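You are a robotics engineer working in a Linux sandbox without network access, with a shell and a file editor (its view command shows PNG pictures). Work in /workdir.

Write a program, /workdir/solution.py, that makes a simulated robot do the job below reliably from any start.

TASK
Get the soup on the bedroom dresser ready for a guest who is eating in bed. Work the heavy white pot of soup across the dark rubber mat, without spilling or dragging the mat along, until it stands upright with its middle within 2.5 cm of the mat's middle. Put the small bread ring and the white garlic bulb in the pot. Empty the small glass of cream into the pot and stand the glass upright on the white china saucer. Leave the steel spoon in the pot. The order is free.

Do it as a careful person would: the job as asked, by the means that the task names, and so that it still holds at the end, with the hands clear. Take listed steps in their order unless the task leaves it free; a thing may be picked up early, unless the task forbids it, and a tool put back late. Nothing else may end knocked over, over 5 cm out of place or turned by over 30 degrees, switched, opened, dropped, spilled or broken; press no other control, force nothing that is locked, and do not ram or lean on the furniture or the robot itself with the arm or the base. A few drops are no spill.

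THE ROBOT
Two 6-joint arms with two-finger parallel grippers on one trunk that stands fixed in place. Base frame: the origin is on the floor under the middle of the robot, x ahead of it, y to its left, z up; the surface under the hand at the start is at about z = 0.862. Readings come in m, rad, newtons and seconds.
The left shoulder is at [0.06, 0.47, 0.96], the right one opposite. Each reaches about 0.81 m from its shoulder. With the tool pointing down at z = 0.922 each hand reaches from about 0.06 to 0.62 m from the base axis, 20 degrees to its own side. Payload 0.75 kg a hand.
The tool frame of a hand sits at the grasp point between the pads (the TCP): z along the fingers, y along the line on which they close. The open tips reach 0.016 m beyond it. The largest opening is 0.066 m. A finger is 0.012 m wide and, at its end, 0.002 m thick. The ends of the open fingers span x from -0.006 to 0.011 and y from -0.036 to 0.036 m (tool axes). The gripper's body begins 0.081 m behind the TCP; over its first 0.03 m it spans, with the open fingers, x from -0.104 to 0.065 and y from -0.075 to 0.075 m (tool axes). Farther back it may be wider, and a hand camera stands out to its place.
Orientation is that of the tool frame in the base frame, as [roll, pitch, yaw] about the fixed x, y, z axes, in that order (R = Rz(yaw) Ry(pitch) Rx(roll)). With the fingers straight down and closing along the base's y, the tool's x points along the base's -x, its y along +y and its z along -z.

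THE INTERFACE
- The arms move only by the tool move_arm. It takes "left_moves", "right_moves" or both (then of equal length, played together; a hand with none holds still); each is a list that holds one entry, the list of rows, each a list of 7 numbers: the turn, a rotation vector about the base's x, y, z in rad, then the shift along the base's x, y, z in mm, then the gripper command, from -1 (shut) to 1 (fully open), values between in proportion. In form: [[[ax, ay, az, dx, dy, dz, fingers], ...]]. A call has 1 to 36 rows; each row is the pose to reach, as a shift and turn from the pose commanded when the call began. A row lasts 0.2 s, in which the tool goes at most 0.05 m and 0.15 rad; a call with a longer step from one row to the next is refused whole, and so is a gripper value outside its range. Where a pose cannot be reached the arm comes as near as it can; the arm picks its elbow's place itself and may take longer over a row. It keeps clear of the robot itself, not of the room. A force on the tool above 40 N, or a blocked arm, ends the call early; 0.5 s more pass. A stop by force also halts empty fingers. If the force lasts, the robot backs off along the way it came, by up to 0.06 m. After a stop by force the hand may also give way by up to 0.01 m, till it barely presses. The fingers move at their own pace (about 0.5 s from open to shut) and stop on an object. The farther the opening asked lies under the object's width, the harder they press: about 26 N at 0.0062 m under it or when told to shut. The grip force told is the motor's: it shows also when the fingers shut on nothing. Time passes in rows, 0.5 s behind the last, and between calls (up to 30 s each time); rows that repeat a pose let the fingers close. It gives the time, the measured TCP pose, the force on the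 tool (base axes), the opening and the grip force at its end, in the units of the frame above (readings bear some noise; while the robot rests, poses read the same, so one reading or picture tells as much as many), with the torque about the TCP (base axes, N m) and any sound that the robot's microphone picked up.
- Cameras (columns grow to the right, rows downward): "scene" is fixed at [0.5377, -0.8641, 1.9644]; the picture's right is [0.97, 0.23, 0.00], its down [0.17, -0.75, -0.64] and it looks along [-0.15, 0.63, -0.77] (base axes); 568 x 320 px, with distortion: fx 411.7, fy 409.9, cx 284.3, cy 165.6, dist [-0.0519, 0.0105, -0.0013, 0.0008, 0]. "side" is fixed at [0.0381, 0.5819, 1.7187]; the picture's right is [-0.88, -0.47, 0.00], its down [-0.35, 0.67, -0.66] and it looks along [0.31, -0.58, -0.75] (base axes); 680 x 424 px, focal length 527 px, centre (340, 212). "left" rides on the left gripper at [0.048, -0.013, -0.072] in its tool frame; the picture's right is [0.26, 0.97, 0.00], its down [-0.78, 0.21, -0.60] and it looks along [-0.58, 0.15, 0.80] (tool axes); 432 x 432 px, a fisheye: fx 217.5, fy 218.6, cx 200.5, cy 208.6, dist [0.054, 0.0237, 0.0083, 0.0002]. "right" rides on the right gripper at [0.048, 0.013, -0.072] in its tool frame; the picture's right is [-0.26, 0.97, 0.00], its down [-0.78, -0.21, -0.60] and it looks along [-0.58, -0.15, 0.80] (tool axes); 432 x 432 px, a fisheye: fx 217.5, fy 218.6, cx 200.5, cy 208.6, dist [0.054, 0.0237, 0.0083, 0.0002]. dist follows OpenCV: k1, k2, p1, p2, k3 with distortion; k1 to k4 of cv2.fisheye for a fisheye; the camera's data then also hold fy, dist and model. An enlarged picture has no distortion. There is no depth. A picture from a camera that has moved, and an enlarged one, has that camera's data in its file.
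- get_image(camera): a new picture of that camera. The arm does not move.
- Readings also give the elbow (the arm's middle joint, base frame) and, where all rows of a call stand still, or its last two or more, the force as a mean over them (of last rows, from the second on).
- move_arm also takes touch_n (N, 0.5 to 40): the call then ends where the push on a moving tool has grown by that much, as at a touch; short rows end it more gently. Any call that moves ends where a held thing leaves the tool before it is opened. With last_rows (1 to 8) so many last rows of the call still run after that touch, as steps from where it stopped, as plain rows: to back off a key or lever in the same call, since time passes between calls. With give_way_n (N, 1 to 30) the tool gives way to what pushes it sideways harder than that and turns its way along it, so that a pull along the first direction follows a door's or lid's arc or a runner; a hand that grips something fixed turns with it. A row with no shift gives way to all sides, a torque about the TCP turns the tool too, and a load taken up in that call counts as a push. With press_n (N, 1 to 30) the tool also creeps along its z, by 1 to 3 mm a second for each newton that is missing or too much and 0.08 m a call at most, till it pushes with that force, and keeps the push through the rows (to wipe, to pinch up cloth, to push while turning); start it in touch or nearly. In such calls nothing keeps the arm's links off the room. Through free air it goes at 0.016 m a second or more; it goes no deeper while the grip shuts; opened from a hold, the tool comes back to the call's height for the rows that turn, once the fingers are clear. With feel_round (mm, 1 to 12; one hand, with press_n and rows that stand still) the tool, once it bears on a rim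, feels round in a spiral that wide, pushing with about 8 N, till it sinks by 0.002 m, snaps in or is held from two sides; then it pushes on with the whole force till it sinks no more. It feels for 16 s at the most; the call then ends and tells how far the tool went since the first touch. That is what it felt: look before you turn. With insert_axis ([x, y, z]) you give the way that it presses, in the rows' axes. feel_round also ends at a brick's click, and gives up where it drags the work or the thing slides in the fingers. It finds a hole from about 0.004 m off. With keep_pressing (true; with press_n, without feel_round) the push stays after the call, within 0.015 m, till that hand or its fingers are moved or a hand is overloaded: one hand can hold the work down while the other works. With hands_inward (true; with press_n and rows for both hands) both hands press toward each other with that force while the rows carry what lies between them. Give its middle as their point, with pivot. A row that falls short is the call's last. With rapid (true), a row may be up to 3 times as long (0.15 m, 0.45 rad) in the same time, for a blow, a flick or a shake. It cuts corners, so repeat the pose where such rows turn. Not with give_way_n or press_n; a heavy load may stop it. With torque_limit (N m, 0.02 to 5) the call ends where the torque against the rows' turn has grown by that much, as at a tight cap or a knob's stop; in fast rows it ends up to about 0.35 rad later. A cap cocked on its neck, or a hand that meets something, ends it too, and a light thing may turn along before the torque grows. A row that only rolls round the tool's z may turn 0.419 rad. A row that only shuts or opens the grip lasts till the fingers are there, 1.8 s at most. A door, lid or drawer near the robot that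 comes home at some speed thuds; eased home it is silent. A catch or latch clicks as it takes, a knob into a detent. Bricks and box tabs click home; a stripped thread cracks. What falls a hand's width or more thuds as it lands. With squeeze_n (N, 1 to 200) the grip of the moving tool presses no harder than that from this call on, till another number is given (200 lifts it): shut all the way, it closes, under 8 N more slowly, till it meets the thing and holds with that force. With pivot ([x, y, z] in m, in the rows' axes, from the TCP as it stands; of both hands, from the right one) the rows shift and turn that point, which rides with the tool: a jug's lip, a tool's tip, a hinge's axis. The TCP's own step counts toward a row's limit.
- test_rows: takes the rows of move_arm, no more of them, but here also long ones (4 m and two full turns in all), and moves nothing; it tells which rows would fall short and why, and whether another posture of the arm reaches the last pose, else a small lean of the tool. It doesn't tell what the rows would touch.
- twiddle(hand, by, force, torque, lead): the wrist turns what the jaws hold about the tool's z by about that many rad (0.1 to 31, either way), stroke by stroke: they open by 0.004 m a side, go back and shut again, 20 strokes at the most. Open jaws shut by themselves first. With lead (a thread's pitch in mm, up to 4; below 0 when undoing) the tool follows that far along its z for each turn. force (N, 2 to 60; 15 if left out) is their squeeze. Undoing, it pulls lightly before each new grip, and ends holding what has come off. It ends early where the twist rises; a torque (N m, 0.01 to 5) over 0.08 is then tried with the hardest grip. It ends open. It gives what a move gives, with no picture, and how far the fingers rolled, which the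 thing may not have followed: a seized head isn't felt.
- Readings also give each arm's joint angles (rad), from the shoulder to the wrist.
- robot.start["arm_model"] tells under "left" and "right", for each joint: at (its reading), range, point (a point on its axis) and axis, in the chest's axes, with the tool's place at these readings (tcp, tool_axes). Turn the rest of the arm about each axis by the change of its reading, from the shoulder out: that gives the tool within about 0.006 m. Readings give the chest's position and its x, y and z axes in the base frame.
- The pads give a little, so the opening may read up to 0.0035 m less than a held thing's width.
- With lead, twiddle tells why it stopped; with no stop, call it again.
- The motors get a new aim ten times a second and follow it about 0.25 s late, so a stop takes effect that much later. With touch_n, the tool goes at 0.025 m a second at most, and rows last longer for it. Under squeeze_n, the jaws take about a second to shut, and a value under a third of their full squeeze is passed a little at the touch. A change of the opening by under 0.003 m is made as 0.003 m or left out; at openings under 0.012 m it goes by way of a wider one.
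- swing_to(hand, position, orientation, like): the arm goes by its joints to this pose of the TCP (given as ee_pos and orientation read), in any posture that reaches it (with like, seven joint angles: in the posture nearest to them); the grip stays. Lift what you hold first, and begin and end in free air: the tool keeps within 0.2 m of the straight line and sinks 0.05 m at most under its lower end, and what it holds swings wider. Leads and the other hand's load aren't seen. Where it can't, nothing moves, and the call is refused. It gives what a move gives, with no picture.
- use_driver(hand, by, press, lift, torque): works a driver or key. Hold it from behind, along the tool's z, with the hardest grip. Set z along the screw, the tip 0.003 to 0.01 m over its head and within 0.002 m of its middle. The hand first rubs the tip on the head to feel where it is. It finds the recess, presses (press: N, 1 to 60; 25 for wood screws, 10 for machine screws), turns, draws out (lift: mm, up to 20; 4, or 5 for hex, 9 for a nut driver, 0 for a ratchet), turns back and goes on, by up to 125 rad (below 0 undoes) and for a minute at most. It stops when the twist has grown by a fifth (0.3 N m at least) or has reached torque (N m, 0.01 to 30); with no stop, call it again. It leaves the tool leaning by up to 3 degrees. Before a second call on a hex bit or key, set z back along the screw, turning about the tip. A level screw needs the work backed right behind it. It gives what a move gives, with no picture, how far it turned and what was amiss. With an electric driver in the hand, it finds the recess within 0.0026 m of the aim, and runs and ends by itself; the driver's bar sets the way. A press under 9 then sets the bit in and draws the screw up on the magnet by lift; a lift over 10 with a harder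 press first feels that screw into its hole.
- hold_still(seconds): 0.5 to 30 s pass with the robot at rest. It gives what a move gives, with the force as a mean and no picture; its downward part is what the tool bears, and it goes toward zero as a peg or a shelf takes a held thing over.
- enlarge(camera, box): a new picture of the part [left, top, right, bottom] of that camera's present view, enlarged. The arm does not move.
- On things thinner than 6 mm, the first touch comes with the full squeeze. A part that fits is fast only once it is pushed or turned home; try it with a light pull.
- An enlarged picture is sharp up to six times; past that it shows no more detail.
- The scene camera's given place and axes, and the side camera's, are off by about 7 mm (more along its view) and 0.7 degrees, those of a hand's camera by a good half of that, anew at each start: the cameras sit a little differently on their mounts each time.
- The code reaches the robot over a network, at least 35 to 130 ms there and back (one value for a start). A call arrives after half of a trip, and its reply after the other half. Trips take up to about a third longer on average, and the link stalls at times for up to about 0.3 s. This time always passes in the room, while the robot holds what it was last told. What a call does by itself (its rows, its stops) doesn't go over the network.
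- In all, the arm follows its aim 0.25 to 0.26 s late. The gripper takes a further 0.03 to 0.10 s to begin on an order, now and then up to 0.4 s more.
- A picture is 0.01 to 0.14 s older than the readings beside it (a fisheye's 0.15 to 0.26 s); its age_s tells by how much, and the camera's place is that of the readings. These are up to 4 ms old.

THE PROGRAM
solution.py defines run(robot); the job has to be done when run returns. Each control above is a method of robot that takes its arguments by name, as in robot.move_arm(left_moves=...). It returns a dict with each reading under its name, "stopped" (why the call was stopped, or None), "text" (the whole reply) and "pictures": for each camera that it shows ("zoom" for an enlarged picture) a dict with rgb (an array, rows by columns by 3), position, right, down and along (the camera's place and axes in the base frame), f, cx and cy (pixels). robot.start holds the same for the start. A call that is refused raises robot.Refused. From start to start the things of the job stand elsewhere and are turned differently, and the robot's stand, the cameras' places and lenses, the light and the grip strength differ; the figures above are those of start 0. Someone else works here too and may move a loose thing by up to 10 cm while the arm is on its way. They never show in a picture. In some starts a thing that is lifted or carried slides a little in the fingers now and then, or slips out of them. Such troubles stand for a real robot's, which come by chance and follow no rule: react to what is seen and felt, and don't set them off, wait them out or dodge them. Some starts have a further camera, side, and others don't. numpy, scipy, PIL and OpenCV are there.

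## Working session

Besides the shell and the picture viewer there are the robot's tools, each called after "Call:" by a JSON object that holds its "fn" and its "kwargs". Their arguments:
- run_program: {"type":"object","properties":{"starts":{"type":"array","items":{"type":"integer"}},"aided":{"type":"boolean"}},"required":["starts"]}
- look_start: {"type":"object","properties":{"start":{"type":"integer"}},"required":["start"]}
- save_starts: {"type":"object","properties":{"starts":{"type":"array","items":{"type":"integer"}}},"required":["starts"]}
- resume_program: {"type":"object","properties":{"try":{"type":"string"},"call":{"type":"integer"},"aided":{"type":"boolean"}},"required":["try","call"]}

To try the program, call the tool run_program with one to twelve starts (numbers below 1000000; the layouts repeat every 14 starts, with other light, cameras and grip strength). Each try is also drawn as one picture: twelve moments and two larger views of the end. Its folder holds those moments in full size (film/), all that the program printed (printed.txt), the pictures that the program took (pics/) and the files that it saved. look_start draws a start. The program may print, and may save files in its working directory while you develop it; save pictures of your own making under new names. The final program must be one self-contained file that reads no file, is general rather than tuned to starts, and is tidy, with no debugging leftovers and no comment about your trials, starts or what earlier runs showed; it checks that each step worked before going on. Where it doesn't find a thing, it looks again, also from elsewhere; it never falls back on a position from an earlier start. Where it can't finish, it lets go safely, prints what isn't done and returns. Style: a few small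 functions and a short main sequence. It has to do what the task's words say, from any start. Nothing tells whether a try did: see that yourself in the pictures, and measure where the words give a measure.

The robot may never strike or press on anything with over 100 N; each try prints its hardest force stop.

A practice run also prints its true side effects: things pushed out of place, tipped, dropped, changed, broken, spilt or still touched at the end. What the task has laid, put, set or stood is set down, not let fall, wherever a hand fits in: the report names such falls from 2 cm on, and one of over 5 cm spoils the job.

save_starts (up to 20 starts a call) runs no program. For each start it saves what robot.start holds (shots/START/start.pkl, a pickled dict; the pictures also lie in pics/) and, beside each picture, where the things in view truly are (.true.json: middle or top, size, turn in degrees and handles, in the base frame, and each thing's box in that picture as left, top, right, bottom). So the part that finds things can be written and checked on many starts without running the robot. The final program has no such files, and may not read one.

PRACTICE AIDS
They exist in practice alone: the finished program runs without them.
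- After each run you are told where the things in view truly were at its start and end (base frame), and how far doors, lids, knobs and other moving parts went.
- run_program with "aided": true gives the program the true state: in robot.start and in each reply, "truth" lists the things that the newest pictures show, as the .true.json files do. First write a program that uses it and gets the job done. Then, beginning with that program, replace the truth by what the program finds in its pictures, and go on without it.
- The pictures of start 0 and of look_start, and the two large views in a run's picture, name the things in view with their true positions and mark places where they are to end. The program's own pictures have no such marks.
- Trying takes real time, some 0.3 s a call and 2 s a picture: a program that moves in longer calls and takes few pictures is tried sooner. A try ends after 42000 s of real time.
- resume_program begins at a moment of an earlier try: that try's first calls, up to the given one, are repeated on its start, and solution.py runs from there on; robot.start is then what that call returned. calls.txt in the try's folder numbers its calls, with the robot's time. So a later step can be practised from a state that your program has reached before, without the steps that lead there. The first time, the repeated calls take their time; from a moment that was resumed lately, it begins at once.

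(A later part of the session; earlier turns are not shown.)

```bash
cd /workdir && ls && cat build.sh && cat src/a_core.py
```

```text
build.sh
cal.py
cal2.py
devlib.py
feat.py
geo.py
gsil.py
ik.py
lib.py
mont.py
off.py
p1.py
p2.py
pics
pour.py
pour2.py
runs
shots
show.py
solution.py
src
start0
t1.py
tips.py
view
#!/bin/bash
# usage: build.sh [main.py]  -> dev build ; build.sh final
cd /workdir
if [ "$1" = final ]; then cat src/[a-y]_*.py > solution.py; else cat src/[a-y]_*.py $1 src/z_dev.py > solution.py; fi
cat src/[a-y]_*.py > lib.py
python3 -c "import solution"
"""Get the soup ready: cream, pot to the mat's middle, bread ring, garlic and spoon.

Each hand first calibrates its joints and its camera on the mat's edges. Everything is then
found with the hand cameras, looked at again just before it is touched, and checked afterwards.
Lengths are in metres and, unless a name says otherwise, angles are in degrees.
"""
import copy
import itertools

import cv2
import numpy as np
from scipy import ndimage
from scipy.optimize import least_squares
from scipy.spatial.transform import Rotation

TOP = 0.862
MAT_HALF, MAT_TOP = np.array([0.11, 0.165]), TOP + 0.004
POT_RADIUS, POT_FLOOR, POT_RIM, SOUP_LEVEL = 0.073, TOP + 0.008, TOP + 0.089, TOP + 0.028
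GLASS_RADIUS, GLASS_HEIGHT = 0.023, 0.055
SAUCER_RADIUS, SAUCER_FLOOR, SAUCER_RIM = 0.068, TOP + 0.004, TOP + 0.018
TANK_RADIUS, TANK_TOP = 0.079, TOP + 0.245
SPOON_LENGTH = 0.191

FULL_OPENING = 0.066
FINGERTIP = np.array([0.0025, 0.0, 0.016])
WRIST_TO_TIP, UPPER_ARM, FOREARM = 0.216, 0.306, 0.300
UP = np.array([0.0, 0.0, 1.0])


class Trouble(Exception):
    """A step cannot be finished."""


# ---------------------------------------------------------------- geometry

def turn(axis, degrees):
    return Rotation.from_euler(axis, degrees, degrees=True).as_matrix()


def pointing(heading=0.0, lean=0.0, spin=0.0):
    """Tool axes: fingers down, leant forward along the heading, then spun about themselves."""
    return turn("z", heading) @ turn("y", -lean) @ turn("z", spin) @ np.diag([-1.0, 1.0, -1.0])


def frame(place, axes):
    pose = np.eye(4)
    pose[:3, :3], pose[:3, 3] = axes, place
    return pose


def apply(pose, points):
    return np.asarray(points) @ pose[:3, :3].T + pose[:3, 3]


def at_height(xy, z):
    xy = np.asarray(xy, float)[..., :2]
    return np.concatenate([xy, np.full(xy.shape[:-1] + (1,), z)], -1)


def towards(heading):
    angle = np.radians(heading)
    return np.stack([np.cos(angle), np.sin(angle), np.zeros_like(angle)], -1)


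def heading_of(vector):
    return np.degrees(np.arctan2(vector[1], vector[0]))


def apart(a, b):
    """Level distance."""
    return np.linalg.norm(np.asarray(a)[..., :2] - np.asarray(b)[..., :2], axis=-1)


def unit(vector):
    return vector / np.linalg.norm(vector, axis=-1, keepdims=True)


def circle(radius, count=24):
    return radius * towards(np.arange(count) * 360.0 / count)


def grid(middle, half, step, z):
    half = np.broadcast_to(half, 2)
    xs, ys = (middle[i] + np.arange(-half[i], half[i] + step / 2, step) for i in (0, 1))
    return at_height(np.stack(np.meshgrid(xs, ys, indexing="ij"), -1), z)


def blend(start, end, share):
    swing = Rotation.from_matrix(end[:3, :3] @ start[:3, :3].T).as_rotvec()
    return frame(start[:3, 3] + share * (end[:3, 3] - start[:3, 3]),
                 Rotation.from_rotvec(share * swing).as_matrix() @ start[:3, :3])


def gap(a, b):
    """Distance and angle between two poses."""
    return (np.linalg.norm(a[:3, 3] - b[:3, 3]),
            np.degrees(Rotation.from_matrix(a[:3, :3] @ b[:3, :3].T).magnitude()))


# ---------------------------------------------------------------- pictures

class View:
    """A picture with its camera's pose and lens. Parts that are hidden read as NaN."""

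    def __init__(self, picture):
        self.log_colour = np.log(cv2.GaussianBlur(picture["rgb"].astype(np.float32), (0, 0), 0.7) + 8)
        axes = np.transpose([picture["right"], picture["down"], picture["along"]])
        self.pose = frame(picture["position"], axes)
        self.focal = np.array([picture["f"], picture.get("fy", picture["f"])])
        self.centre = np.array([picture["cx"], picture["cy"]]) - 0.5
        self.fisheye = picture["dist"] if picture.get("model") == "fisheye" else None

    @property
    def eye(self):
        return self.pose[:3, 3]

    @property
    def light(self):
        return self.log_colour.mean(-1)

    @property
    def tint(self):
        return self.log_colour[..., 2] - self.log_colour[..., 0]

    def project(self, points):
        local = (np.asarray(points) - self.eye) @ self.pose[:3, :3]
        if self.fisheye is None:
            return local[..., :2] / np.maximum(local[..., 2:], 1e-3) * self.focal + self.centre
        off_axis = np.linalg.norm(local[..., :2], axis=-1, keepdims=True) + 1e-9
        angle = np.arctan2(off_axis, local[..., 2:])
        bent = angle * np.polyval([*self.fisheye[::-1], 1.0], angle ** 2)
        return local[..., :2] * bent / off_axis * self.focal + self.centre

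    def sample(self, layer, points):
        return read_pixels(layer, self.project(points))

    def without(self, corners, margin=1):
        """This view with the convex thing that has these corners blanked out."""
        hull = cv2.convexHull(np.clip(self.project(corners), -5000, 5000).astype(np.int32))
        mask = cv2.fillConvexPoly(np.zeros(self.log_colour.shape[:2], np.uint8), hull, 1)
        cv2.polylines(mask, [hull], True, 1, 2 * margin)
        view = copy.copy(self)
        view.log_colour = np.where(mask[..., None] > 0, np.nan, self.log_colour)
        return view


def read_pixels(layer, pixels):
    pixels = np.nan_to_num(pixels, nan=-9.0)
    return ndimage.map_coordinates(layer, [pixels[..., 1], pixels[..., 0]], order=1, cval=np.nan)


def finger_corners(side, opening):
    """Corners of one finger, from the middle between the fingertips, in tool axes."""
    sections = [(0.0, 0.007, 0.0, 0.003), (-0.036, 0.018, 0.002, 0.017),
                (-0.071, 0.029, 0.005, 0.027), (-0.097, 0.022, 0.006, 0.027)]
    return np.array([[x, side * (opening / 2 + y), z]
                     for z, half, inner, outer in sections for x in (-half, half) for y in (inner, outer)])


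# ---------------------------------------------------------------- the hands

class Hand:
    """One arm. Its pose is that of the point between the fingertips, corrected by the calibration."""

    def __init__(self, robot, name, readings):
        self.robot, self.name, self.readings = robot, name, readings
        self.model = robot.start["arm_model"][name]
        self.chest = np.array(robot.start["chest position"])
        self.shoulder = self.chest + self.model["point"][1]
        self.side = np.sign(self.shoulder[1])
        self.errors, self.wood = np.zeros(12), np.zeros(3)
        self.fingers = 1.0

    def read(self, what):
        return np.array(self.readings[f"{self.name}_{what}"])

    def chain(self, angles):
        pose = np.eye(4)
        turns = Rotation.from_rotvec(np.array(self.model["axis"]) * (angles - self.model["at"])[:, None])
        for axes, point in zip(turns.as_matrix(), self.chest + self.model["point"]):
            pose = pose @ frame(point - axes @ point, axes)
        return pose

    def correction(self, angles, errors):
        """What takes the hand from where it is read to where it is, given the joints' errors."""
        return self.chain(angles + np.insert(errors[:6], 2, 0.0)) @ np.linalg.inv(self.chain(angles))

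    def read_pose(self):
        axes = Rotation.from_euler("xyz", self.read("orientation")).as_matrix()
        return frame(self.read("ee_pos") + axes @ FINGERTIP, axes)

    @property
    def pose(self):
        return self.correction(self.read("joint angles"), self.errors) @ self.read_pose()

    @property
    def place(self):
        return self.pose[:3, 3]

    def heading_to(self, place):
        return heading_of(np.asarray(place)[:2] - self.shoulder[:2])

    def follow(self, poses, **options):
        """Pass through these poses, one to a row. Tells whether the move ran to its end."""
        now = self.pose
        rows = [[*Rotation.from_matrix(pose[:3, :3] @ now[:3, :3].T).as_rotvec(),
                 *(1000 * (pose[:3, 3] - now[:3, 3])), self.fingers] for pose in poses]
        reply = self.robot.move_arm(**{f"{self.name}_moves": [np.array(rows).tolist()]}, **options)
        self.readings.update(reply)
        return not reply["stopped"]

    def go(self, place, axes=None, speed=0.14, within=None):
        """Move straight and smoothly; with `within`, go on till the soft joints have got that near."""
        goal = frame(place, self.pose[:3, :3] if axes is None else axes)
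        for _ in range(5):
            start = self.pose
            distance, angle = gap(start, goal)
            rows = int(max(distance / speed, angle / 24) / 0.2) + 1
            shares = (1 - np.cos(np.linspace(0, np.pi, min(rows, 36) + 1)[1:])) / 2 * min(1, 36 / rows)
            if not self.follow([blend(start, goal, share) for share in shares]):
                raise Trouble(f"the {self.name} hand was stopped on its way")
            distance, angle = gap(self.pose, goal)
            if rows <= 36 and (within is None or (distance < within and angle < 1.5)):
                break

    def rise(self, z, speed=0.14):
        self.go(at_height(self.place, max(z, self.place[2])), speed=speed)

    def open(self, width=FULL_OPENING):
        self.fingers = min(1.0, 2 * width / FULL_OPENING - 1)
        self.follow([self.pose])

    def shut(self, force=200):
        """Shut the fingers and tell how far apart they stay."""
        self.fingers = -1.0
        self.follow([self.pose] * 3, squeeze_n=force)
        return float(self.read("opening"))

    def snap(self):
        """An uncorrected picture, with the readings that belong to it."""
        view = View(self.robot.get_image(camera=self.name)["pictures"][self.name])
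        view.angles, view.hand_pose = self.read("joint angles"), self.read_pose()
        view.opening = float(self.read("opening"))
        return view

    def corrected(self, raw, errors):
        mount = frame(errors[9:], Rotation.from_rotvec(errors[6:9]).as_matrix())
        correction = self.correction(raw.angles, errors)
        view = copy.copy(raw)
        view.pose, view.hand_pose = correction @ raw.pose @ mount, correction @ raw.hand_pose
        return view

    def look(self, raw=None):
        """A picture in its true pose, its colours told against the wood's, the fingers blanked out."""
        view = self.corrected(raw or self.snap(), self.errors)
        view.log_colour = view.log_colour - self.wood
        for side in (-1, 1):
            view = view.without(apply(view.hand_pose, finger_corners(side, view.opening)), 3)
        return view
```

```bash
cd /workdir && cat src/b_find.py
```

```text
# ---------------------------------------------------------------- finding things

def ramp(values, low, high):
    return np.clip((values - low) / (high - low), 0, 1)


def dark(view):
    return ramp(view.light, -0.4, -0.8)


def warm(view):
    return ramp(view.tint, -0.15, -0.5)


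def blue(view):
    return ramp(view.tint, 0.25, 0.5)


def grey(view):
    return ramp(view.tint, -0.03, 0.12) * ramp(view.light, -0.85, -0.55)


def white(view):
    return ramp(view.tint + 0.3 * np.maximum(view.light, -0.1), -0.03, 0.12) * ramp(view.light, -0.7, -0.4)


def round_shape(*profile):
    """Outline of an upright round thing with these (height, radius) sections, as an eye sees it."""
    heights, radii = np.transpose(profile)
    rays = circle(1.0, 32)

    def outline(places, heading, eye, grow):
        scale = 1 / np.maximum(eye[2] - TOP - heights, 0.01)
        extent = ((at_height(places - eye, 0) @ rays.T)[..., None] + radii) * scale
        widest = extent.argmax(-1)
        return places[:, None] + (radii[widest] + grow)[..., None] * rays + heights[widest][..., None] * UP
    return outline


def soup_shape(places, heading, eye, grow):
    """Outline of as much of the soup as shows over the pot's rim."""
    parts = []
    for z, other_z in ((SOUP_LEVEL, POT_RIM), (POT_RIM, SOUP_LEVEL)):
        points = at_height(places, z)[:, None] + circle(POT_RADIUS - 0.004 + grow, 32)
        crossing = eye + (points - eye) * (other_z - eye[2]) / (z - eye[2])
        shows = apart(crossing, places[:, None]) < POT_RADIUS - 0.004 + grow
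        parts.append(np.where(shows[..., None], points, np.nan))
    return np.concatenate(parts, 1)


def mat_edge(heading, count=12):
    """Points along the mat's edges, from its middle, and the outward direction at each."""
    along = np.linspace(-0.93, 0.93, count)[:, None]
    normals = towards(np.arange(4) * 90.0)
    points = np.concatenate([(normal + along * np.cross(UP, normal)) * [*MAT_HALF, 0] for normal in normals])
    axes = turn("z", heading)
    return points @ axes.T + (MAT_TOP - TOP) * UP, np.repeat(normals, count, 0) @ axes.T


def mat_shape(places, heading, eye, grow):
    points, normals = mat_edge(heading)
    return places[:, None] + points + grow * normals


def spoon_shape(places, heading, eye, grow):
    """Outline of the spoon: its place is the bowl's middle, its heading from the handle to the bowl."""
    bowl = circle(1.0, 14)[np.r_[0:6, 9:14]] * [0.030 + grow, 0.017 + grow, 0]
    handle = [[x, side * max(0.0, 0.0025 - 0.018 * x + grow), 0]
              for x in np.linspace(-0.157, -0.04, 13) for side in (-1, 1)]
    points = np.vstack([bowl, handle, [[0.030 - SPOON_LENGTH - grow, 0, 0]]])
    return places[:, None] + points @ turn("z", heading).T + 0.005 * UP


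class Kind:
    """How a thing looks: its colour, its outline, and how well these must fit to count as found."""

    def __init__(self, name, colour, shape, size, least, headings=(0.0,)):
        self.name, self.colour, self.shape = name, colour, shape
        self.size, self.least, self.headings = size, least, headings


MAT = Kind("mat", dark, mat_shape, 0.06, 0.45, np.arange(-90.0, 90.0, 6.0))
POT = Kind("pot", warm, soup_shape, 0.04, 0.55)
TANK = Kind("humidifier", blue, round_shape((0.10, TANK_RADIUS), (TANK_TOP - TOP, TANK_RADIUS)), 0.05, 0.4)
SAUCER = Kind("saucer", grey, round_shape((SAUCER_RIM - TOP, SAUCER_RADIUS + 0.001)), 0.04, 0.4)
GLASS = Kind("glass", white, round_shape((0.005, 0.016), (GLASS_HEIGHT - 0.001, 0.022)), 0.02, 0.35)
GARLIC = Kind("garlic", white, round_shape((0.003, 0.012), (0.009, 0.021), (0.017, 0.024), (0.026, 0.019),
                                           (0.034, 0.009)), 0.02, 0.3)
RING = Kind("bread ring", warm, round_shape((0.002, 0.0195), (0.0055, 0.021), (0.009, 0.0195)), 0.016, 0.5)
SPOON = Kind("spoon", grey, spoon_shape, 0.02, 0.3, np.arange(-180.0, 180.0, 3.0))


def share_of(view, layer, points):
    """Mean of a layer over each row of points; NaN where too few of them are in sight."""
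    values = view.sample(layer, points)
    seen, wanted = np.isfinite(values).sum(-1), np.isfinite(points[..., 0]).sum(-1)
    return np.where(seen > 0.55 * wanted, np.nansum(values, -1) / np.maximum(seen, 1), np.nan)


def best_fit(view, layer, kind, places, headings, margins):
    """The place and heading where the colour is most inside the outline and least outside it."""
    best = (-1.0, places[0], headings[0])
    for heading in headings:
        scores = sum(sign * share_of(view, layer, kind.shape(places, heading, view.eye, -sign * margin))
                     for margin in margins for sign in (-1, 1))
        scores = np.nan_to_num(scores / len(margins), nan=-1.0)
        if scores.max() > best[0]:
            best = (scores.max(), places[scores.argmax()], heading)
    return best


def locate(view, kind, middle, half):
    """Score, place and heading of the best match on the dresser's top within `half` of `middle`."""
    layer, step = kind.colour(view), kind.size / 4
    places = grid(middle, half, step, TOP).reshape(-1, 3)
    if kind is SPOON:
        bowl, around = (share_of(view, layer, places[:, None] + circle(r, 12)) for r in (0.009, 0.036))
        places = places[np.argsort(np.nan_to_num(around - bowl, nan=1.0))[:400]]
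    margins = (kind.size / 6, kind.size / 2.5)
    _, place, heading = best_fit(view, layer, kind, places, kind.headings, margins)
    for fine in (step / 3, step / 9):
        turns = np.linspace(-3, 3, 7) * fine / step * 3 if len(kind.headings) > 1 else np.zeros(1)
        places = grid(place, 3 * fine, fine, TOP).reshape(-1, 3)
        _, place, heading = best_fit(view, layer, kind, places, heading + turns, (0.001, 0.002, margins[0]))
    return best_fit(view, layer, kind, place[None], [heading], margins)


def find(view, kind, middle, half):
    """The thing's pose on the dresser's top, or None if it is not seen there."""
    score, place, heading = locate(view, kind, middle, half)
    return frame(place, turn("z", heading)) if score >= kind.least else None


def drum(place, radius, low, high):
    return np.vstack([at_height(place, z) + circle(radius) for z in (low, high)])


# ---------------------------------------------------------------- calibration

def wood_colour(view):
    """The commonest colour of the dresser's top."""
    points = grid([0.5, 0.0], [0.18, 0.45], 0.01, TOP).reshape(-1, 3)
    colours = np.stack([view.sample(view.log_colour[..., i], points) for i in range(3)], -1)
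    light = colours.mean(-1)
    return np.median(colours[light > np.nanpercentile(light, 75) - 0.4], 0)


def tip_corners(view):
    return apply(view.hand_pose, [[0.005, side * (view.opening / 2 + 0.0005), 0.0] for side in (-1, 1)])


def seen_tips(raws, wood):
    """Pixels of the two fingertips: the points of what stays dark in all pictures."""
    always_dark = np.max([raw.light for raw in raws], 0) < wood.mean() - 0.5
    parts, _ = ndimage.label(always_dark)
    rows, columns = np.nonzero(always_dark & (np.bincount(parts.ravel())[parts] > 3000))
    pixels, view, tips = np.c_[columns, rows], raws[0], []
    for side, expected in zip((-1, 1), view.project(tip_corners(view))):
        root = view.project(apply(view.hand_pose, finger_corners(side, view.opening)[4:8].mean(0)))
        near = pixels[np.linalg.norm(pixels - expected, axis=1) < 55]
        if len(near) == 0:
            raise Trouble("a hand camera does not show the fingers")
        tips.append(near[np.argsort(near @ (expected - root))[-3:]].mean(0))
    return np.array(tips)


def seen_edges(view, mat, reach):
    """For each point on the mat's edge: the pixel where dark turns bright, and the direction across."""
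    points, normals = mat_points(mat, view.eye)
    pixels = view.project(points)
    along = unit(view.project(points + 0.001 * np.cross(UP, normals)) - pixels)
    across = along[:, ::-1] * [-1, 1]
    across *= np.sign(np.sum((view.project(points + 0.001 * normals) - pixels) * across, 1))[:, None]
    steps = np.arange(-reach - 4, reach + 4.01, 0.2)
    line = pixels[:, None] + across[:, None] * steps[:, None]
    light = read_pixels(np.exp(view.light), line)
    slope = ndimage.gaussian_filter1d(light, 3, axis=1, order=1)[:, 20:-20]
    slope = np.nan_to_num(slope) * (light[:, :-40] < 0.55) * (light[:, 40:] > 0.65)
    sharpest = (slope * (1 - 0.5 * np.abs(steps[20:-20]) / reach)).argmax(1)
    return line[np.arange(len(line)), sharpest + 20], across * (slope.max(1) > 0.012)[:, None]


def mat_points(mat, eye):
    """The mat's outline for (x, y, heading): on the sides that face the eye it is the lower edge."""
    points, normals = mat_edge(mat[2], 30)
    points = points + at_height(mat, TOP)
    points[np.sum((eye - points) * normals, 1) > 0, 2] = TOP
    return points, normals


def fit_errors(hand, raws, mat, pot):
    """Fit the joints' and the camera's errors to the mat's edges and the fingertips."""
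    spread = np.r_[np.radians([0.4, 0.6, 0.7, 2, 2, 2, 0.4, 0.4, 0.4]), [0.004] * 3]
    tips = seen_tips(raws, hand.wood)

    def misfit(guess, edges):
        views = [hand.corrected(raw, guess[:12]) for raw in raws]
        tip_misfit = (views[0].project(tip_corners(views[0])) - tips).ravel()
        parts = [np.sum((view.project(mat_points(guess[12:], view.eye)[0]) - pixels) * across, 1)
                 for view, (pixels, across) in zip(views, edges)]
        return np.concatenate([np.zeros(0), *parts]), np.r_[3 * tip_misfit, 3 * guess[:12] / spread]

    def softened(guess, edges, scale):
        edge_misfit, rest = misfit(guess, edges)
        return np.r_[edge_misfit / np.sqrt(1 + (edge_misfit / scale) ** 2), rest]

    guess = least_squares(softened, np.r_[np.zeros(12), mat], args=([], 1.0)).x
    for reach in (24, 18, 12, 7, 4):
        hand.errors = guess[:12]
        pot_now = pot + at_height(guess[12:] - mat, 0)
        pot_body = drum(pot_now, POT_RADIUS + 0.008, TOP, POT_RIM)
        edges = [seen_edges(hand.look(raw).without(pot_body, reach // 2), guess[12:], reach) for raw in raws]
        guess = least_squares(softened, guess, args=(edges, reach / 4), x_scale=np.r_[spread, 0.01, 0.01, 1],
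                              max_nfev=15).x
    hand.errors = guess[:12]
    edge_misfit = np.abs(misfit(guess, edges)[0])
    return guess[12:], np.count_nonzero((edge_misfit > 0) & (edge_misfit < 1)) / len(edge_misfit)
```

```bash
cd /workdir && cat src/c_plan.py src/z_dev.py p2.py off.py ik.py pour.py pour2.py t1.py mont.py show.py
```

```text
# ---------------------------------------------------------------- choosing poses

def arm_points(hand, pose):
    """Where the elbow and the wrist are at this pose."""
    wrist = apply(pose, [0, 0, -WRIST_TO_TIP])
    span = min(np.linalg.norm(wrist - hand.shoulder), UPPER_ARM + FOREARM)
    out = unit(wrist - hand.shoulder)
    along = (UPPER_ARM ** 2 - FOREARM ** 2 + span ** 2) / (2 * span)
    above = np.sqrt(max(UPPER_ARM ** 2 - along ** 2, 0.0))
    return hand.shoulder + along * out + above * unit(UP - out * out[2]), wrist


def reach_left(hand, pose):
    """How far the arm is from being stretched; below zero too if the wrist is straight or overbent."""
    elbow, wrist = arm_points(hand, pose)
    bend = np.degrees(np.arccos(unit(wrist - elbow) @ pose[:3, 2]))
    return min(0.592 - np.linalg.norm(wrist - hand.shoulder), (bend - 10) / 500, (118 - bend) / 500)


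def body_spheres(hand, pose, opening):
    """Middles and radii of spheres that cover the fingers, the gripper with its cameras, and the forearm."""
    rail = list(itertools.product((-0.022, 0.024), np.linspace(-0.075, 0.075, 5), (-0.097, -0.127)))
    bracket = list(itertools.product((-0.11, -0.06), (-0.025, 0.025), (-0.118, -0.16)))
    corners = np.vstack([finger_corners(-1, opening), finger_corners(1, opening), rail, bracket])
    camera = apply(pose, [[0.052, -hand.side * 0.013, -0.093]])
    elbow, wrist = arm_points(hand, pose)
    links = np.vstack([np.linspace(apply(pose, [0, 0, -0.14]), wrist, 4), np.linspace(wrist, elbow, 12)])
    radii = np.r_[np.zeros(len(corners)), 0.014, np.full(len(links), 0.035)]
    return np.vstack([apply(pose, corners), camera, links]), radii


def room_left(hand, pose, obstacles, opening=FULL_OPENING):
    """The least distance from the hand and forearm to upright drums (place, radius, top)."""
    points, radii = body_spheres(hand, pose, opening)
    room = 1.0
    for place, radius, top in obstacles:
        beside, above = apart(points, place) - radius, points[:, 2] - top
        outside = np.hypot(np.maximum(beside, 0), np.maximum(above, 0))
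        room = min(room, np.min(outside + np.minimum(np.maximum(beside, above), 0) - radii))
    return room




# ======================================================== DEV
import pickle as _pk, traceback as _tb
class _Rec:
    def __init__(s,r):
        s._r=r; s.start=r.start; s.Refused=r.Refused; s.log=[]; s.f=open('log.txt','w'); s.T={}; s.n=0; s._upd(r.start); s.last=dict(r.start)
    def _upd(s,r):
        for t in r.get('truth') or []: s.T[t['name']]=t
    def at(s,n): return np.array(s.T[n].get('centre',s.T[n].get('top')))
    def say(s,*a):
        with np.printoptions(precision=4,suppress=True,linewidth=200): print(*a,file=s.f,flush=True)
    def __getattr__(s,name):
        fn=getattr(s._r,name)
        def call(**kw):
            s.n+=1
            who='>'.join(f.name for f in _tb.extract_stack()[:-1] if 'solution' in f.filename and f.name not in('run','follow','<listcomp>','<lambda>','_main'))
            try: r=fn(**kw)
            except s.Refused as e: s.say(s.n,who,'REFUSED',e); raise
            s._upd(r)
            if 't' in r: s.last=r
            if name=='move_arm':
                for h in('left','right'):
                    if h+'_moves' in kw:
                        rows=kw[h+'_moves'][0]; H=_H.get(h); p=''
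                        if H is not None:
                            H.readings.update(r); p=np.round(H.place,4)
                        extra=[l for l in r['text'].split('\n') if not l.startswith(('left_','right_','t:','chest','left joints','right joints'))]
                        s.say(s.n,r['t'],who,h[0],len(rows),'d',np.round(rows[-1][3:6],1).tolist(),'tip',p,'F',r[h+'_wrist_force'],'o',r[h+'_opening'],r[h+'_finger_force'],'q',np.round(np.delete(r[h+'_joint angles'],2),2).tolist(),*extra)
            else: s.say(s.n,who,name,kw if name!='test_rows' else r['text'])
            if r.get('pictures'):
                s.log.append(dict(n=s.n,who=who,pics=r['pictures'],truth=dict(s.T),read={k:v for k,v in s.last.items() if k not in('pictures','truth','text')},errors={h:H.errors.copy() for h,H in _H.items()},wood={h:H.wood.copy() for h,H in _H.items()}))
            return r
        return call
_H={}
_init=Hand.__init__
def _i(s,robot,name,readings): _init(s,robot,name,readings); _H[name]=s
Hand.__init__=_i
_main=run
def run(robot):
    global DEV
    DEV=_Rec(robot)
    try: _main(DEV)
    finally: _pk.dump(dict(start=robot.start,log=DEV.log),open('log.pkl','wb'))
def run(robot):
    rd=dict(robot.start); L,R=Hand(robot,'left',rd),Hand(robot,'right',rd)
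    m=robot.at('bar mat')
    for h in (R,L):
        s=h.side
        h.go([0.27,s*0.17,1.16],pointing(-s*15,25)); h.snap()
        az=h.heading_to(m)
        for da,r,z,lean,spin in[(0,0.44,1.10,20,70),(0,0.44,1.10,20,0),(0,0.44,1.10,20,-70),(12,0.47,1.06,20,-60),(-25,0.40,1.08,10,-30),(-12,0.30,1.05,25,0)]:
            a=az-s*da
            h.go(at_height(h.shoulder+r*towards(a),z),pointing(a,lean,-s*spin)); h.snap()
        h.go([0.25,s*0.35,1.16],pointing(-s*30,0)); h.snap()
"""offline helpers: rebuild views from a run's log.pkl"""
import pickle,types,sys,glob
from lib import *
from mont import mont
np.set_printoptions(precision=4,suppress=True,linewidth=200)
def load(run):
    D=pickle.load(open(run+'/log.pkl','rb')); return D['start'],D['log']
def hand_for(start,e,name=None):
    name=name or [k for k in e['pics'] if k in('left','right')][0]
    rob=types.SimpleNamespace(start=start,get_image=lambda camera:{'pictures':e['pics']})
    h=Hand(rob,name,e['read']); h.errors=e['errors'].get(name,h.errors).copy(); h.wood=e.get('wood',{}).get(name,h.wood); return h
def tr(e,n): t=e['truth'][n]; return np.array(t.get('centre',t.get('top')))
def bgr(a): return np.ascontiguousarray(np.where(np.isnan(a),[255,0,255],a)[...,::-1]).clip(0,255).astype(np.uint8)
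def label(im,t): cv2.putText(im,str(t),(4,16),0,.5,(0,0,0),3); cv2.putText(im,str(t),(4,16),0,.5,(0,255,255),1); return im
def draw(im,v,P,col=(0,255,0)):
    for u in v.project(np.reshape(P,(-1,3))): cv2.circle(im,(int(round(u[0])),int(round(u[1]))),1,col,-1)
def save(ims,cols,f='view/a.png',k=1):
    M=mont(ims,cols); cv2.imwrite(f,M if k==1 else cv2.resize(M,None,fx=k,fy=k,interpolation=3))
def raw(e): return np.ascontiguousarray(list(e['pics'].values())[0]['rgb'][...,::-1])
from off import *
st=pickle.load(open('shots/1/start.pkl','rb'))
rob=types.SimpleNamespace(start=st)
HL,HR=Hand(rob,'left',dict(st)),Hand(rob,'right',dict(st))
def fk(h,q): return h.chain(np.insert(q,2,0))@h.read_pose()
def ik(h,pose,q):
    def f(q):
        T=fk(h,q); return np.r_[T[:3,3]-pose[:3,3],.2*Rotation.from_matrix(T[:3,:3]@pose[:3,:3].T).as_rotvec()]
    r=least_squares(f,q,method='lm'); return r.x
def track(h,poses):
    q=np.delete(h.model['at'],2); T=fk(h,q)
    for s in np.linspace(0,1,12): q=ik(h,blend(T,poses[0],s),q)
    Q=[]
    for p in poses: q=ik(h,p,q); Q.append(q)
    return np.array(Q)
from ik import *
h=HL
def path(pot,lean,alpha,h0,dpsi,zl0=.075,zl1=.05,tmax=112):
    G=frame([.006,0,.022],pointing(0,lean)); lip=GLASS_RADIUS*towards(float(alpha))+GLASS_HEIGHT*UP
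    P=[]
    for t in np.linspace(0,tmax,29):
        s=t/tmax
        R=turn('z',h.heading_to(pot)+h0+dpsi*s+alpha)@turn('y',t)@turn('z',-alpha)
        P.append(frame(at_height(pot,POT_RIM+zl0+(zl1-zl0)*min(1,2*s))-R@lip,R)@G)
    return P
res=[]
for alpha in(-60,-45,-30,0,30,45,60):
  for h0 in(-60,-40,-20,0,20,40,60):
    for dpsi in range(-120,121,30):
        m=[];c=[];b=[]
        for pot in([.42,.03],[.42,-.02],[.42,-.08]):
            P=path(pot,30,alpha,h0,dpsi)[::2]; ob=[(pot,.075,POT_RIM),(pot,.115,POT_RIM-.018),([.485,.35],.08,1.11)]
            m.append(min(reach_left(h,p) for p in P)); c.append(min(room_left(h,p,ob,.04) for p in P))
            b.append(min(np.degrees(np.arccos(unit(np.subtract(*arm_points(h,p)[::-1]))@p[:3,2])) for p in P))
        res.append((min(min(m[:2])/.02,min(c)/.02,min(b)/35),alpha,h0,dpsi,np.array(m),min(c),min(b)))
res.sort(key=lambda r:-r[0])
for r in res[:14]:
    Q=track(h,path([.42,-.02],30,*r[1:4])); print(*r[1:5],'room %.3f bend %.0f'%r[5:],'q0',Q[0].round(1),'q1',Q[-1].round(1),'maxstep',abs(np.diff(Q,axis=0)).max().round(2))
exec(open('pour.py').read().split('res=[]')[0])
pot=[.42,-.02]
P=path(pot,30,60,0,60)
for p in P[::4]:
    print([round(room_left(h,p,[o],.04),3) for o in [(pot,.075,POT_RIM),(pot,.115,POT_RIM-.018),([.485,.35],.08,1.11)]], p[:3,3], p[:3,2])
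res=[]
for alpha in(0,20,35,45):
  for h0 in(-60,-40,-20,0,20):
    for dpsi in range(0,136,15):
        m=[];c=[];b=[]
        for pot in([.42,.03],[.42,-.02],[.42,-.08]):
            P=path(pot,30,alpha,h0,dpsi,.075,.055,106)[::2]; ob=[(pot,.075,POT_RIM),(pot,.115,POT_RIM-.018),([.485,.35],.08,1.11)]
            m.append(min(reach_left(h,p) for p in P)); c.append(min(room_left(h,p,ob,.04) for p in P))
            b.append(min(np.degrees(np.arccos(unit(np.subtract(*arm_points(h,p)[::-1]))@p[:3,2])) for p in P))
        res.append((min(min(m[:2])/.02,min(c)/.02,min(b)/35),alpha,h0,dpsi,np.array(m),min(c),min(b)))
res.sort(key=lambda r:-r[0])
for r in res[:8]:
    Q=track(h,path([.42,-.02],30,*r[1:4],.075,.055,106)); print(*r[1:5],'room %.3f bend %.0f'%r[5:],'q0',Q[0].round(1),'q1',Q[-1].round(1),'maxstep',abs(np.diff(Q,axis=0)).max().round(2))
from off import *
import time
for run in sys.argv[1:]:
    st,L=load(run)
    for E in(L[:8],L[8:]):
        h=hand_for(st,E[0]); raws=[hand_for(st,e).snap() for e in E]; t=time.time()
        h.wood=wood_colour(raws[0]); v=h.look(raws[0])
        sm,m,mh=locate(v,MAT,[.48,0],[.15,.35]); sp,p,_=locate(v,POT,m,.17)
        mat,q=fit_errors(h,[raws[i] for i in(0,1,2,3,4,6)],np.r_[m[:2],mh],p)
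        print(run,h.name,'rough %.2f %.2f'%(sm,sp),m[:2],mh,'fit',mat,'%.2f'%q,np.round(np.degrees(h.errors[:9]),1),np.round(h.errors[9:]*1e3,1),'%.1fs'%(time.time()-t))
        for k,n in((POT,'small enamel pot'),(TANK,'air humidifier'),(SAUCER,'saucer'),(GLASS,'small glass'),(GARLIC,'garlic'),(RING,'hard bread ring'),(SPOON,'soup spoon')):
            if (h.name=='left')!=(k in(TANK,SAUCER,GLASS)) and k is not POT: continue
            T=tr(E[0],n)+([.0655,0,0] if k is SPOON else 0); o=[]; t=time.time()
            for r in raws[:7]:
                s,p,a=locate(h.look(r),k,T,.15); o.append('%.2f(%.0f,%.0f%s)'%(s,*(p-T)[:2]*1e3,',%.1f'%a if k is SPOON else ''))
            print('    ',k.name,*o,'%.1fs'%((time.time()-t)/7))
import pickle,sys,numpy as np,cv2
def mont(ims,cols):
    h=max(i.shape[0] for i in ims);w=max(i.shape[1] for i in ims)
    rows=(len(ims)+cols-1)//cols
    M=np.zeros((rows*h,cols*w,3),np.uint8)
    for k,i in enumerate(ims): M[k//cols*h:k//cols*h+i.shape[0],k%cols*w:k%cols*w+i.shape[1]]=i
    return M
if __name__=='__main__':
    cam=sys.argv[1]; out=sys.argv[2]; cols=int(sys.argv[3])
    ims=[]
    for s in sys.argv[4:]:
        st=pickle.load(open(f'shots/{s}/start.pkl','rb'))
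        if cam not in st['pictures']: continue
        im=st['pictures'][cam]['rgb'][:,:,::-1].copy()
        cv2.putText(im,s,(5,20),0,0.7,(0,255,255),2); ims.append(im)
    cv2.imwrite(out,mont(ims,cols))
import json,pickle,sys,glob
import numpy as np
def truth(s):
    d={}
    for f in glob.glob(f'shots/{s}/pics/*.true.json'):
        for t in json.load(open(f))['things']: d[t['name']]=t
    return d
if __name__=='__main__':
  for s in map(int,sys.argv[1:]):
    st=pickle.load(open(f'shots/{s}/start.pkl','rb'))
    print('==',s,list(st['pictures']),'L',st['left_ee_pos'],'R',st['right_ee_pos'],'chest',st['chest position'],'scene',st['pictures']['scene']['position'], 'side', st['pictures'].get('side',{}).get('position'))
    for n,t in truth(s).items():
        print('   ',n,t.get('centre',t.get('top')),t.get('size'),t.get('yaw'),t.get('tilt'),t.get('foot_top_z'))
```

```bash
cd /workdir && python3 show.py 0 8; ls runs; ls runs/004_start8; cat runs/004_start8/log.txt | cut -c1-260 | head -20
```

```text
== 0 ['scene', 'right', 'left', 'side'] L [0.3007, 0.4703, 1.197] R [0.2513, -0.146, 1.1989] chest [0.0001, 0.0, 0.9602] scene [ 0.5377 -0.8641  1.9644] side [0.0381 0.5819 1.7187]
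    small enamel pot [0.42, 0.03, 0.908] [0.225, 0.146, 0.085] 0.0 0 [0.866, 0.951]
    bar mat [0.42, -0.05, 0.864] [0.33, 0.22, 0.004] -90.0 0 [0.862, 0.866]
    hard bread ring [0.375, -0.279, 0.867] [0.045, 0.039, 0.011] -116.0 0 [0.862, 0.873]
    small pot [0.42, 0.03, 0.87] [0.105, 0.105] 0.0 None None
    garlic [0.427, -0.381, 0.882] [0.048, 0.048, 0.042] 21.0 10 [0.856, 0.909]
    small glass [0.337, 0.261, 0.89] [0.046, 0.046, 0.055] 117.0 0 [0.862, 0.917]
    saucer [0.51, 0.2, 0.866] [0.087, 0.087] -90.0 None None
    soup spoon [0.591, -0.068, 0.866] [0.034, 0.191, 0.007] -90.0 0 [0.862, 0.869]
    humidifier dial [0.375, 0.42, 0.906] None None None None
    air humidifier [0.494, 0.4, 1.009] [0.184, 0.22, 0.293] -90.0 0 [0.862, 1.155]
    lid [0.6, 0.55, 1.055] [0.036, 0.036, 0.016] -90.0 0 [1.047, 1.063]
    bottle of soft water [0.6, 0.55, 0.961] [0.068, 0.068, 0.198] -90.0 0 [0.862, 1.06]
    radio volume knob [0.599, -0.299, 1.445] None None None None
== 8 ['scene', 'right', 'left', 'side'] L [0.3006, 0.4696, 1.197] R [0.2562, -0.1362, 1.1983] chest [-0.0001, -0.0, 0.9599] scene [0.2397 0.5694 1.7981] side [ 0.3564 -0.5786  1.7978]
    small enamel pot [0.42, -0.02, 0.908] [0.225, 0.146, 0.085] 0.0 0 [0.866, 0.951]
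    bar mat [0.42, -0.1, 0.864] [0.33, 0.22, 0.004] -90.0 0 [0.862, 0.866]
    hard bread ring [0.37, -0.339, 0.867] [0.045, 0.039, 0.011] 24.0 0 [0.862, 0.873]
    small pot [0.42, -0.02, 0.87] [0.105, 0.105] 0.0 None None
    garlic [0.409, -0.418, 0.882] [0.048, 0.048, 0.042] 39.0 10 [0.856, 0.909]
    small glass [0.391, 0.146, 0.89] [0.046, 0.046, 0.055] -146.0 0 [0.862, 0.917]
    saucer [0.648, 0.147, 0.866] [0.087, 0.087] -104.0 None None
    soup spoon [0.591, -0.118, 0.866] [0.034, 0.191, 0.007] -90.0 0 [0.862, 0.869]
    humidifier dial [0.375, 0.37, 0.906] None None None None
    lid [0.6, 0.5, 1.055] [0.036, 0.036, 0.016] -90.0 0 [1.047, 1.063]
    air humidifier [0.494, 0.35, 1.009] [0.184, 0.22, 0.293] -90.0 0 [0.862, 1.155]
    bottle of soft water [0.6, 0.5, 0.961] [0.068, 0.068, 0.198] -90.0 0 [0.862, 1.06]
    home preserves book [0.628, 0.422, 1.496] [0.037, 0.149, 0.192] -90.0 0 [1.4, 1.592]
    winter garden book [0.627, 0.489, 1.502] [0.035, 0.144, 0.205] -90.0 0 [1.4, 1.605]
002_start6
003_start11
003_start6
003_start8
004_start12
004_start4
004_start7
004_start8
calls.txt
film
film.png
log.pkl
log.txt
pics
printed.txt
solution.py
1 2.0 go r 7 d [16.4, -33.6, -22.3] tip [ 0.277  -0.1659  1.156 ] F [7.0, 13.9, 10.9] o 0.066 0.0 q [1.13, -0.11, 1.37, -0.31, 1.6, 0.81]
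2 snap get_image {'camera': 'right'}
3 7.1 go r 21 d [89.7, 11.2, -56.0] tip [ 0.3642 -0.1602  1.1053] F [-10.7, -9.7, -9.9] o 0.066 0.0 q [0.78, 0.04, 1.35, 0.04, 1.43, -1.24]
4 snap get_image {'camera': 'right'}
5 11.0 go r 15 d [2.6, 5.5, -5.3] tip [ 0.3649 -0.1543  1.1014] F [-7.3, -7.6, -6.3] o 0.066 0.1 q [0.81, 0.04, 1.37, -0.02, 1.39, 0.01]
6 snap get_image {'camera': 'right'}
7 14.8 go r 15 d [1.9, -0.4, -1.4] tip [ 0.3663 -0.1521  1.0989] F [-8.6, -8.8, -8.6] o 0.066 0.1 q [0.8, 0.05, 1.36, -0.01, 1.39, 1.23]
8 snap get_image {'camera': 'right'}
9 16.6 go r 5 d [-55.8, 79.7, -38.9] tip [ 0.3091 -0.0748  1.0587] F [-3.6, -7.2, -1.5] o 0.066 0.1 q [1.0, 0.12, 1.41, 0.0, 1.26, 1.04]
10 snap get_image {'camera': 'right'}
11 19.7 go r 11 d [124.8, -253.3, 21.3] tip [ 0.4319 -0.3267  1.0766] F [-10.3, -2.6, -9.5] o 0.066 0.1 q [0.36, 0.02, 1.44, 0.01, 1.51, 0.51]
12 snap get_image {'camera': 'right'}
13 22.5 go r 10 d [-122.6, 23.5, -26.6] tip [ 0.317  -0.3049  1.0526] F [9.8, 6.8, 6.0] o 0.066 0.0 q [0.56, -0.47, 2.05, 0.02, 1.13, -0.04]
14 snap get_image {'camera': 'right'}
15 24.5 go r 6 d [-67.0, -45.1, 107.4] tip [ 0.2438 -0.3516  1.1638] F [-5.7, -4.8, -11.8] o 0.066 0.0 q [0.57, -0.39, 1.55, 0.0, 1.96, 0.04]
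16 snap get_image {'camera': 'right'}
17 27.5 go l 11 d [-28.0, -299.4, -21.0] tip [0.2738 0.172  1.1574] F [-4.7, 11.0, -9.6] o 0.066 0.1 q [1.14, -0.13, 1.4, -0.33, 1.59, 0.82]
18 snap get_image {'camera': 'left'}
19 33.2 go l 24 d [21.1, -74.0, -57.4] tip [0.2954 0.0944 1.1015] F [-8.5, 9.8, -7.0] o 0.066 0.1 q [1.01, 0.06, 1.34, 0.02, 1.4, -1.22]
20 snap get_image {'camera': 'left'}
```

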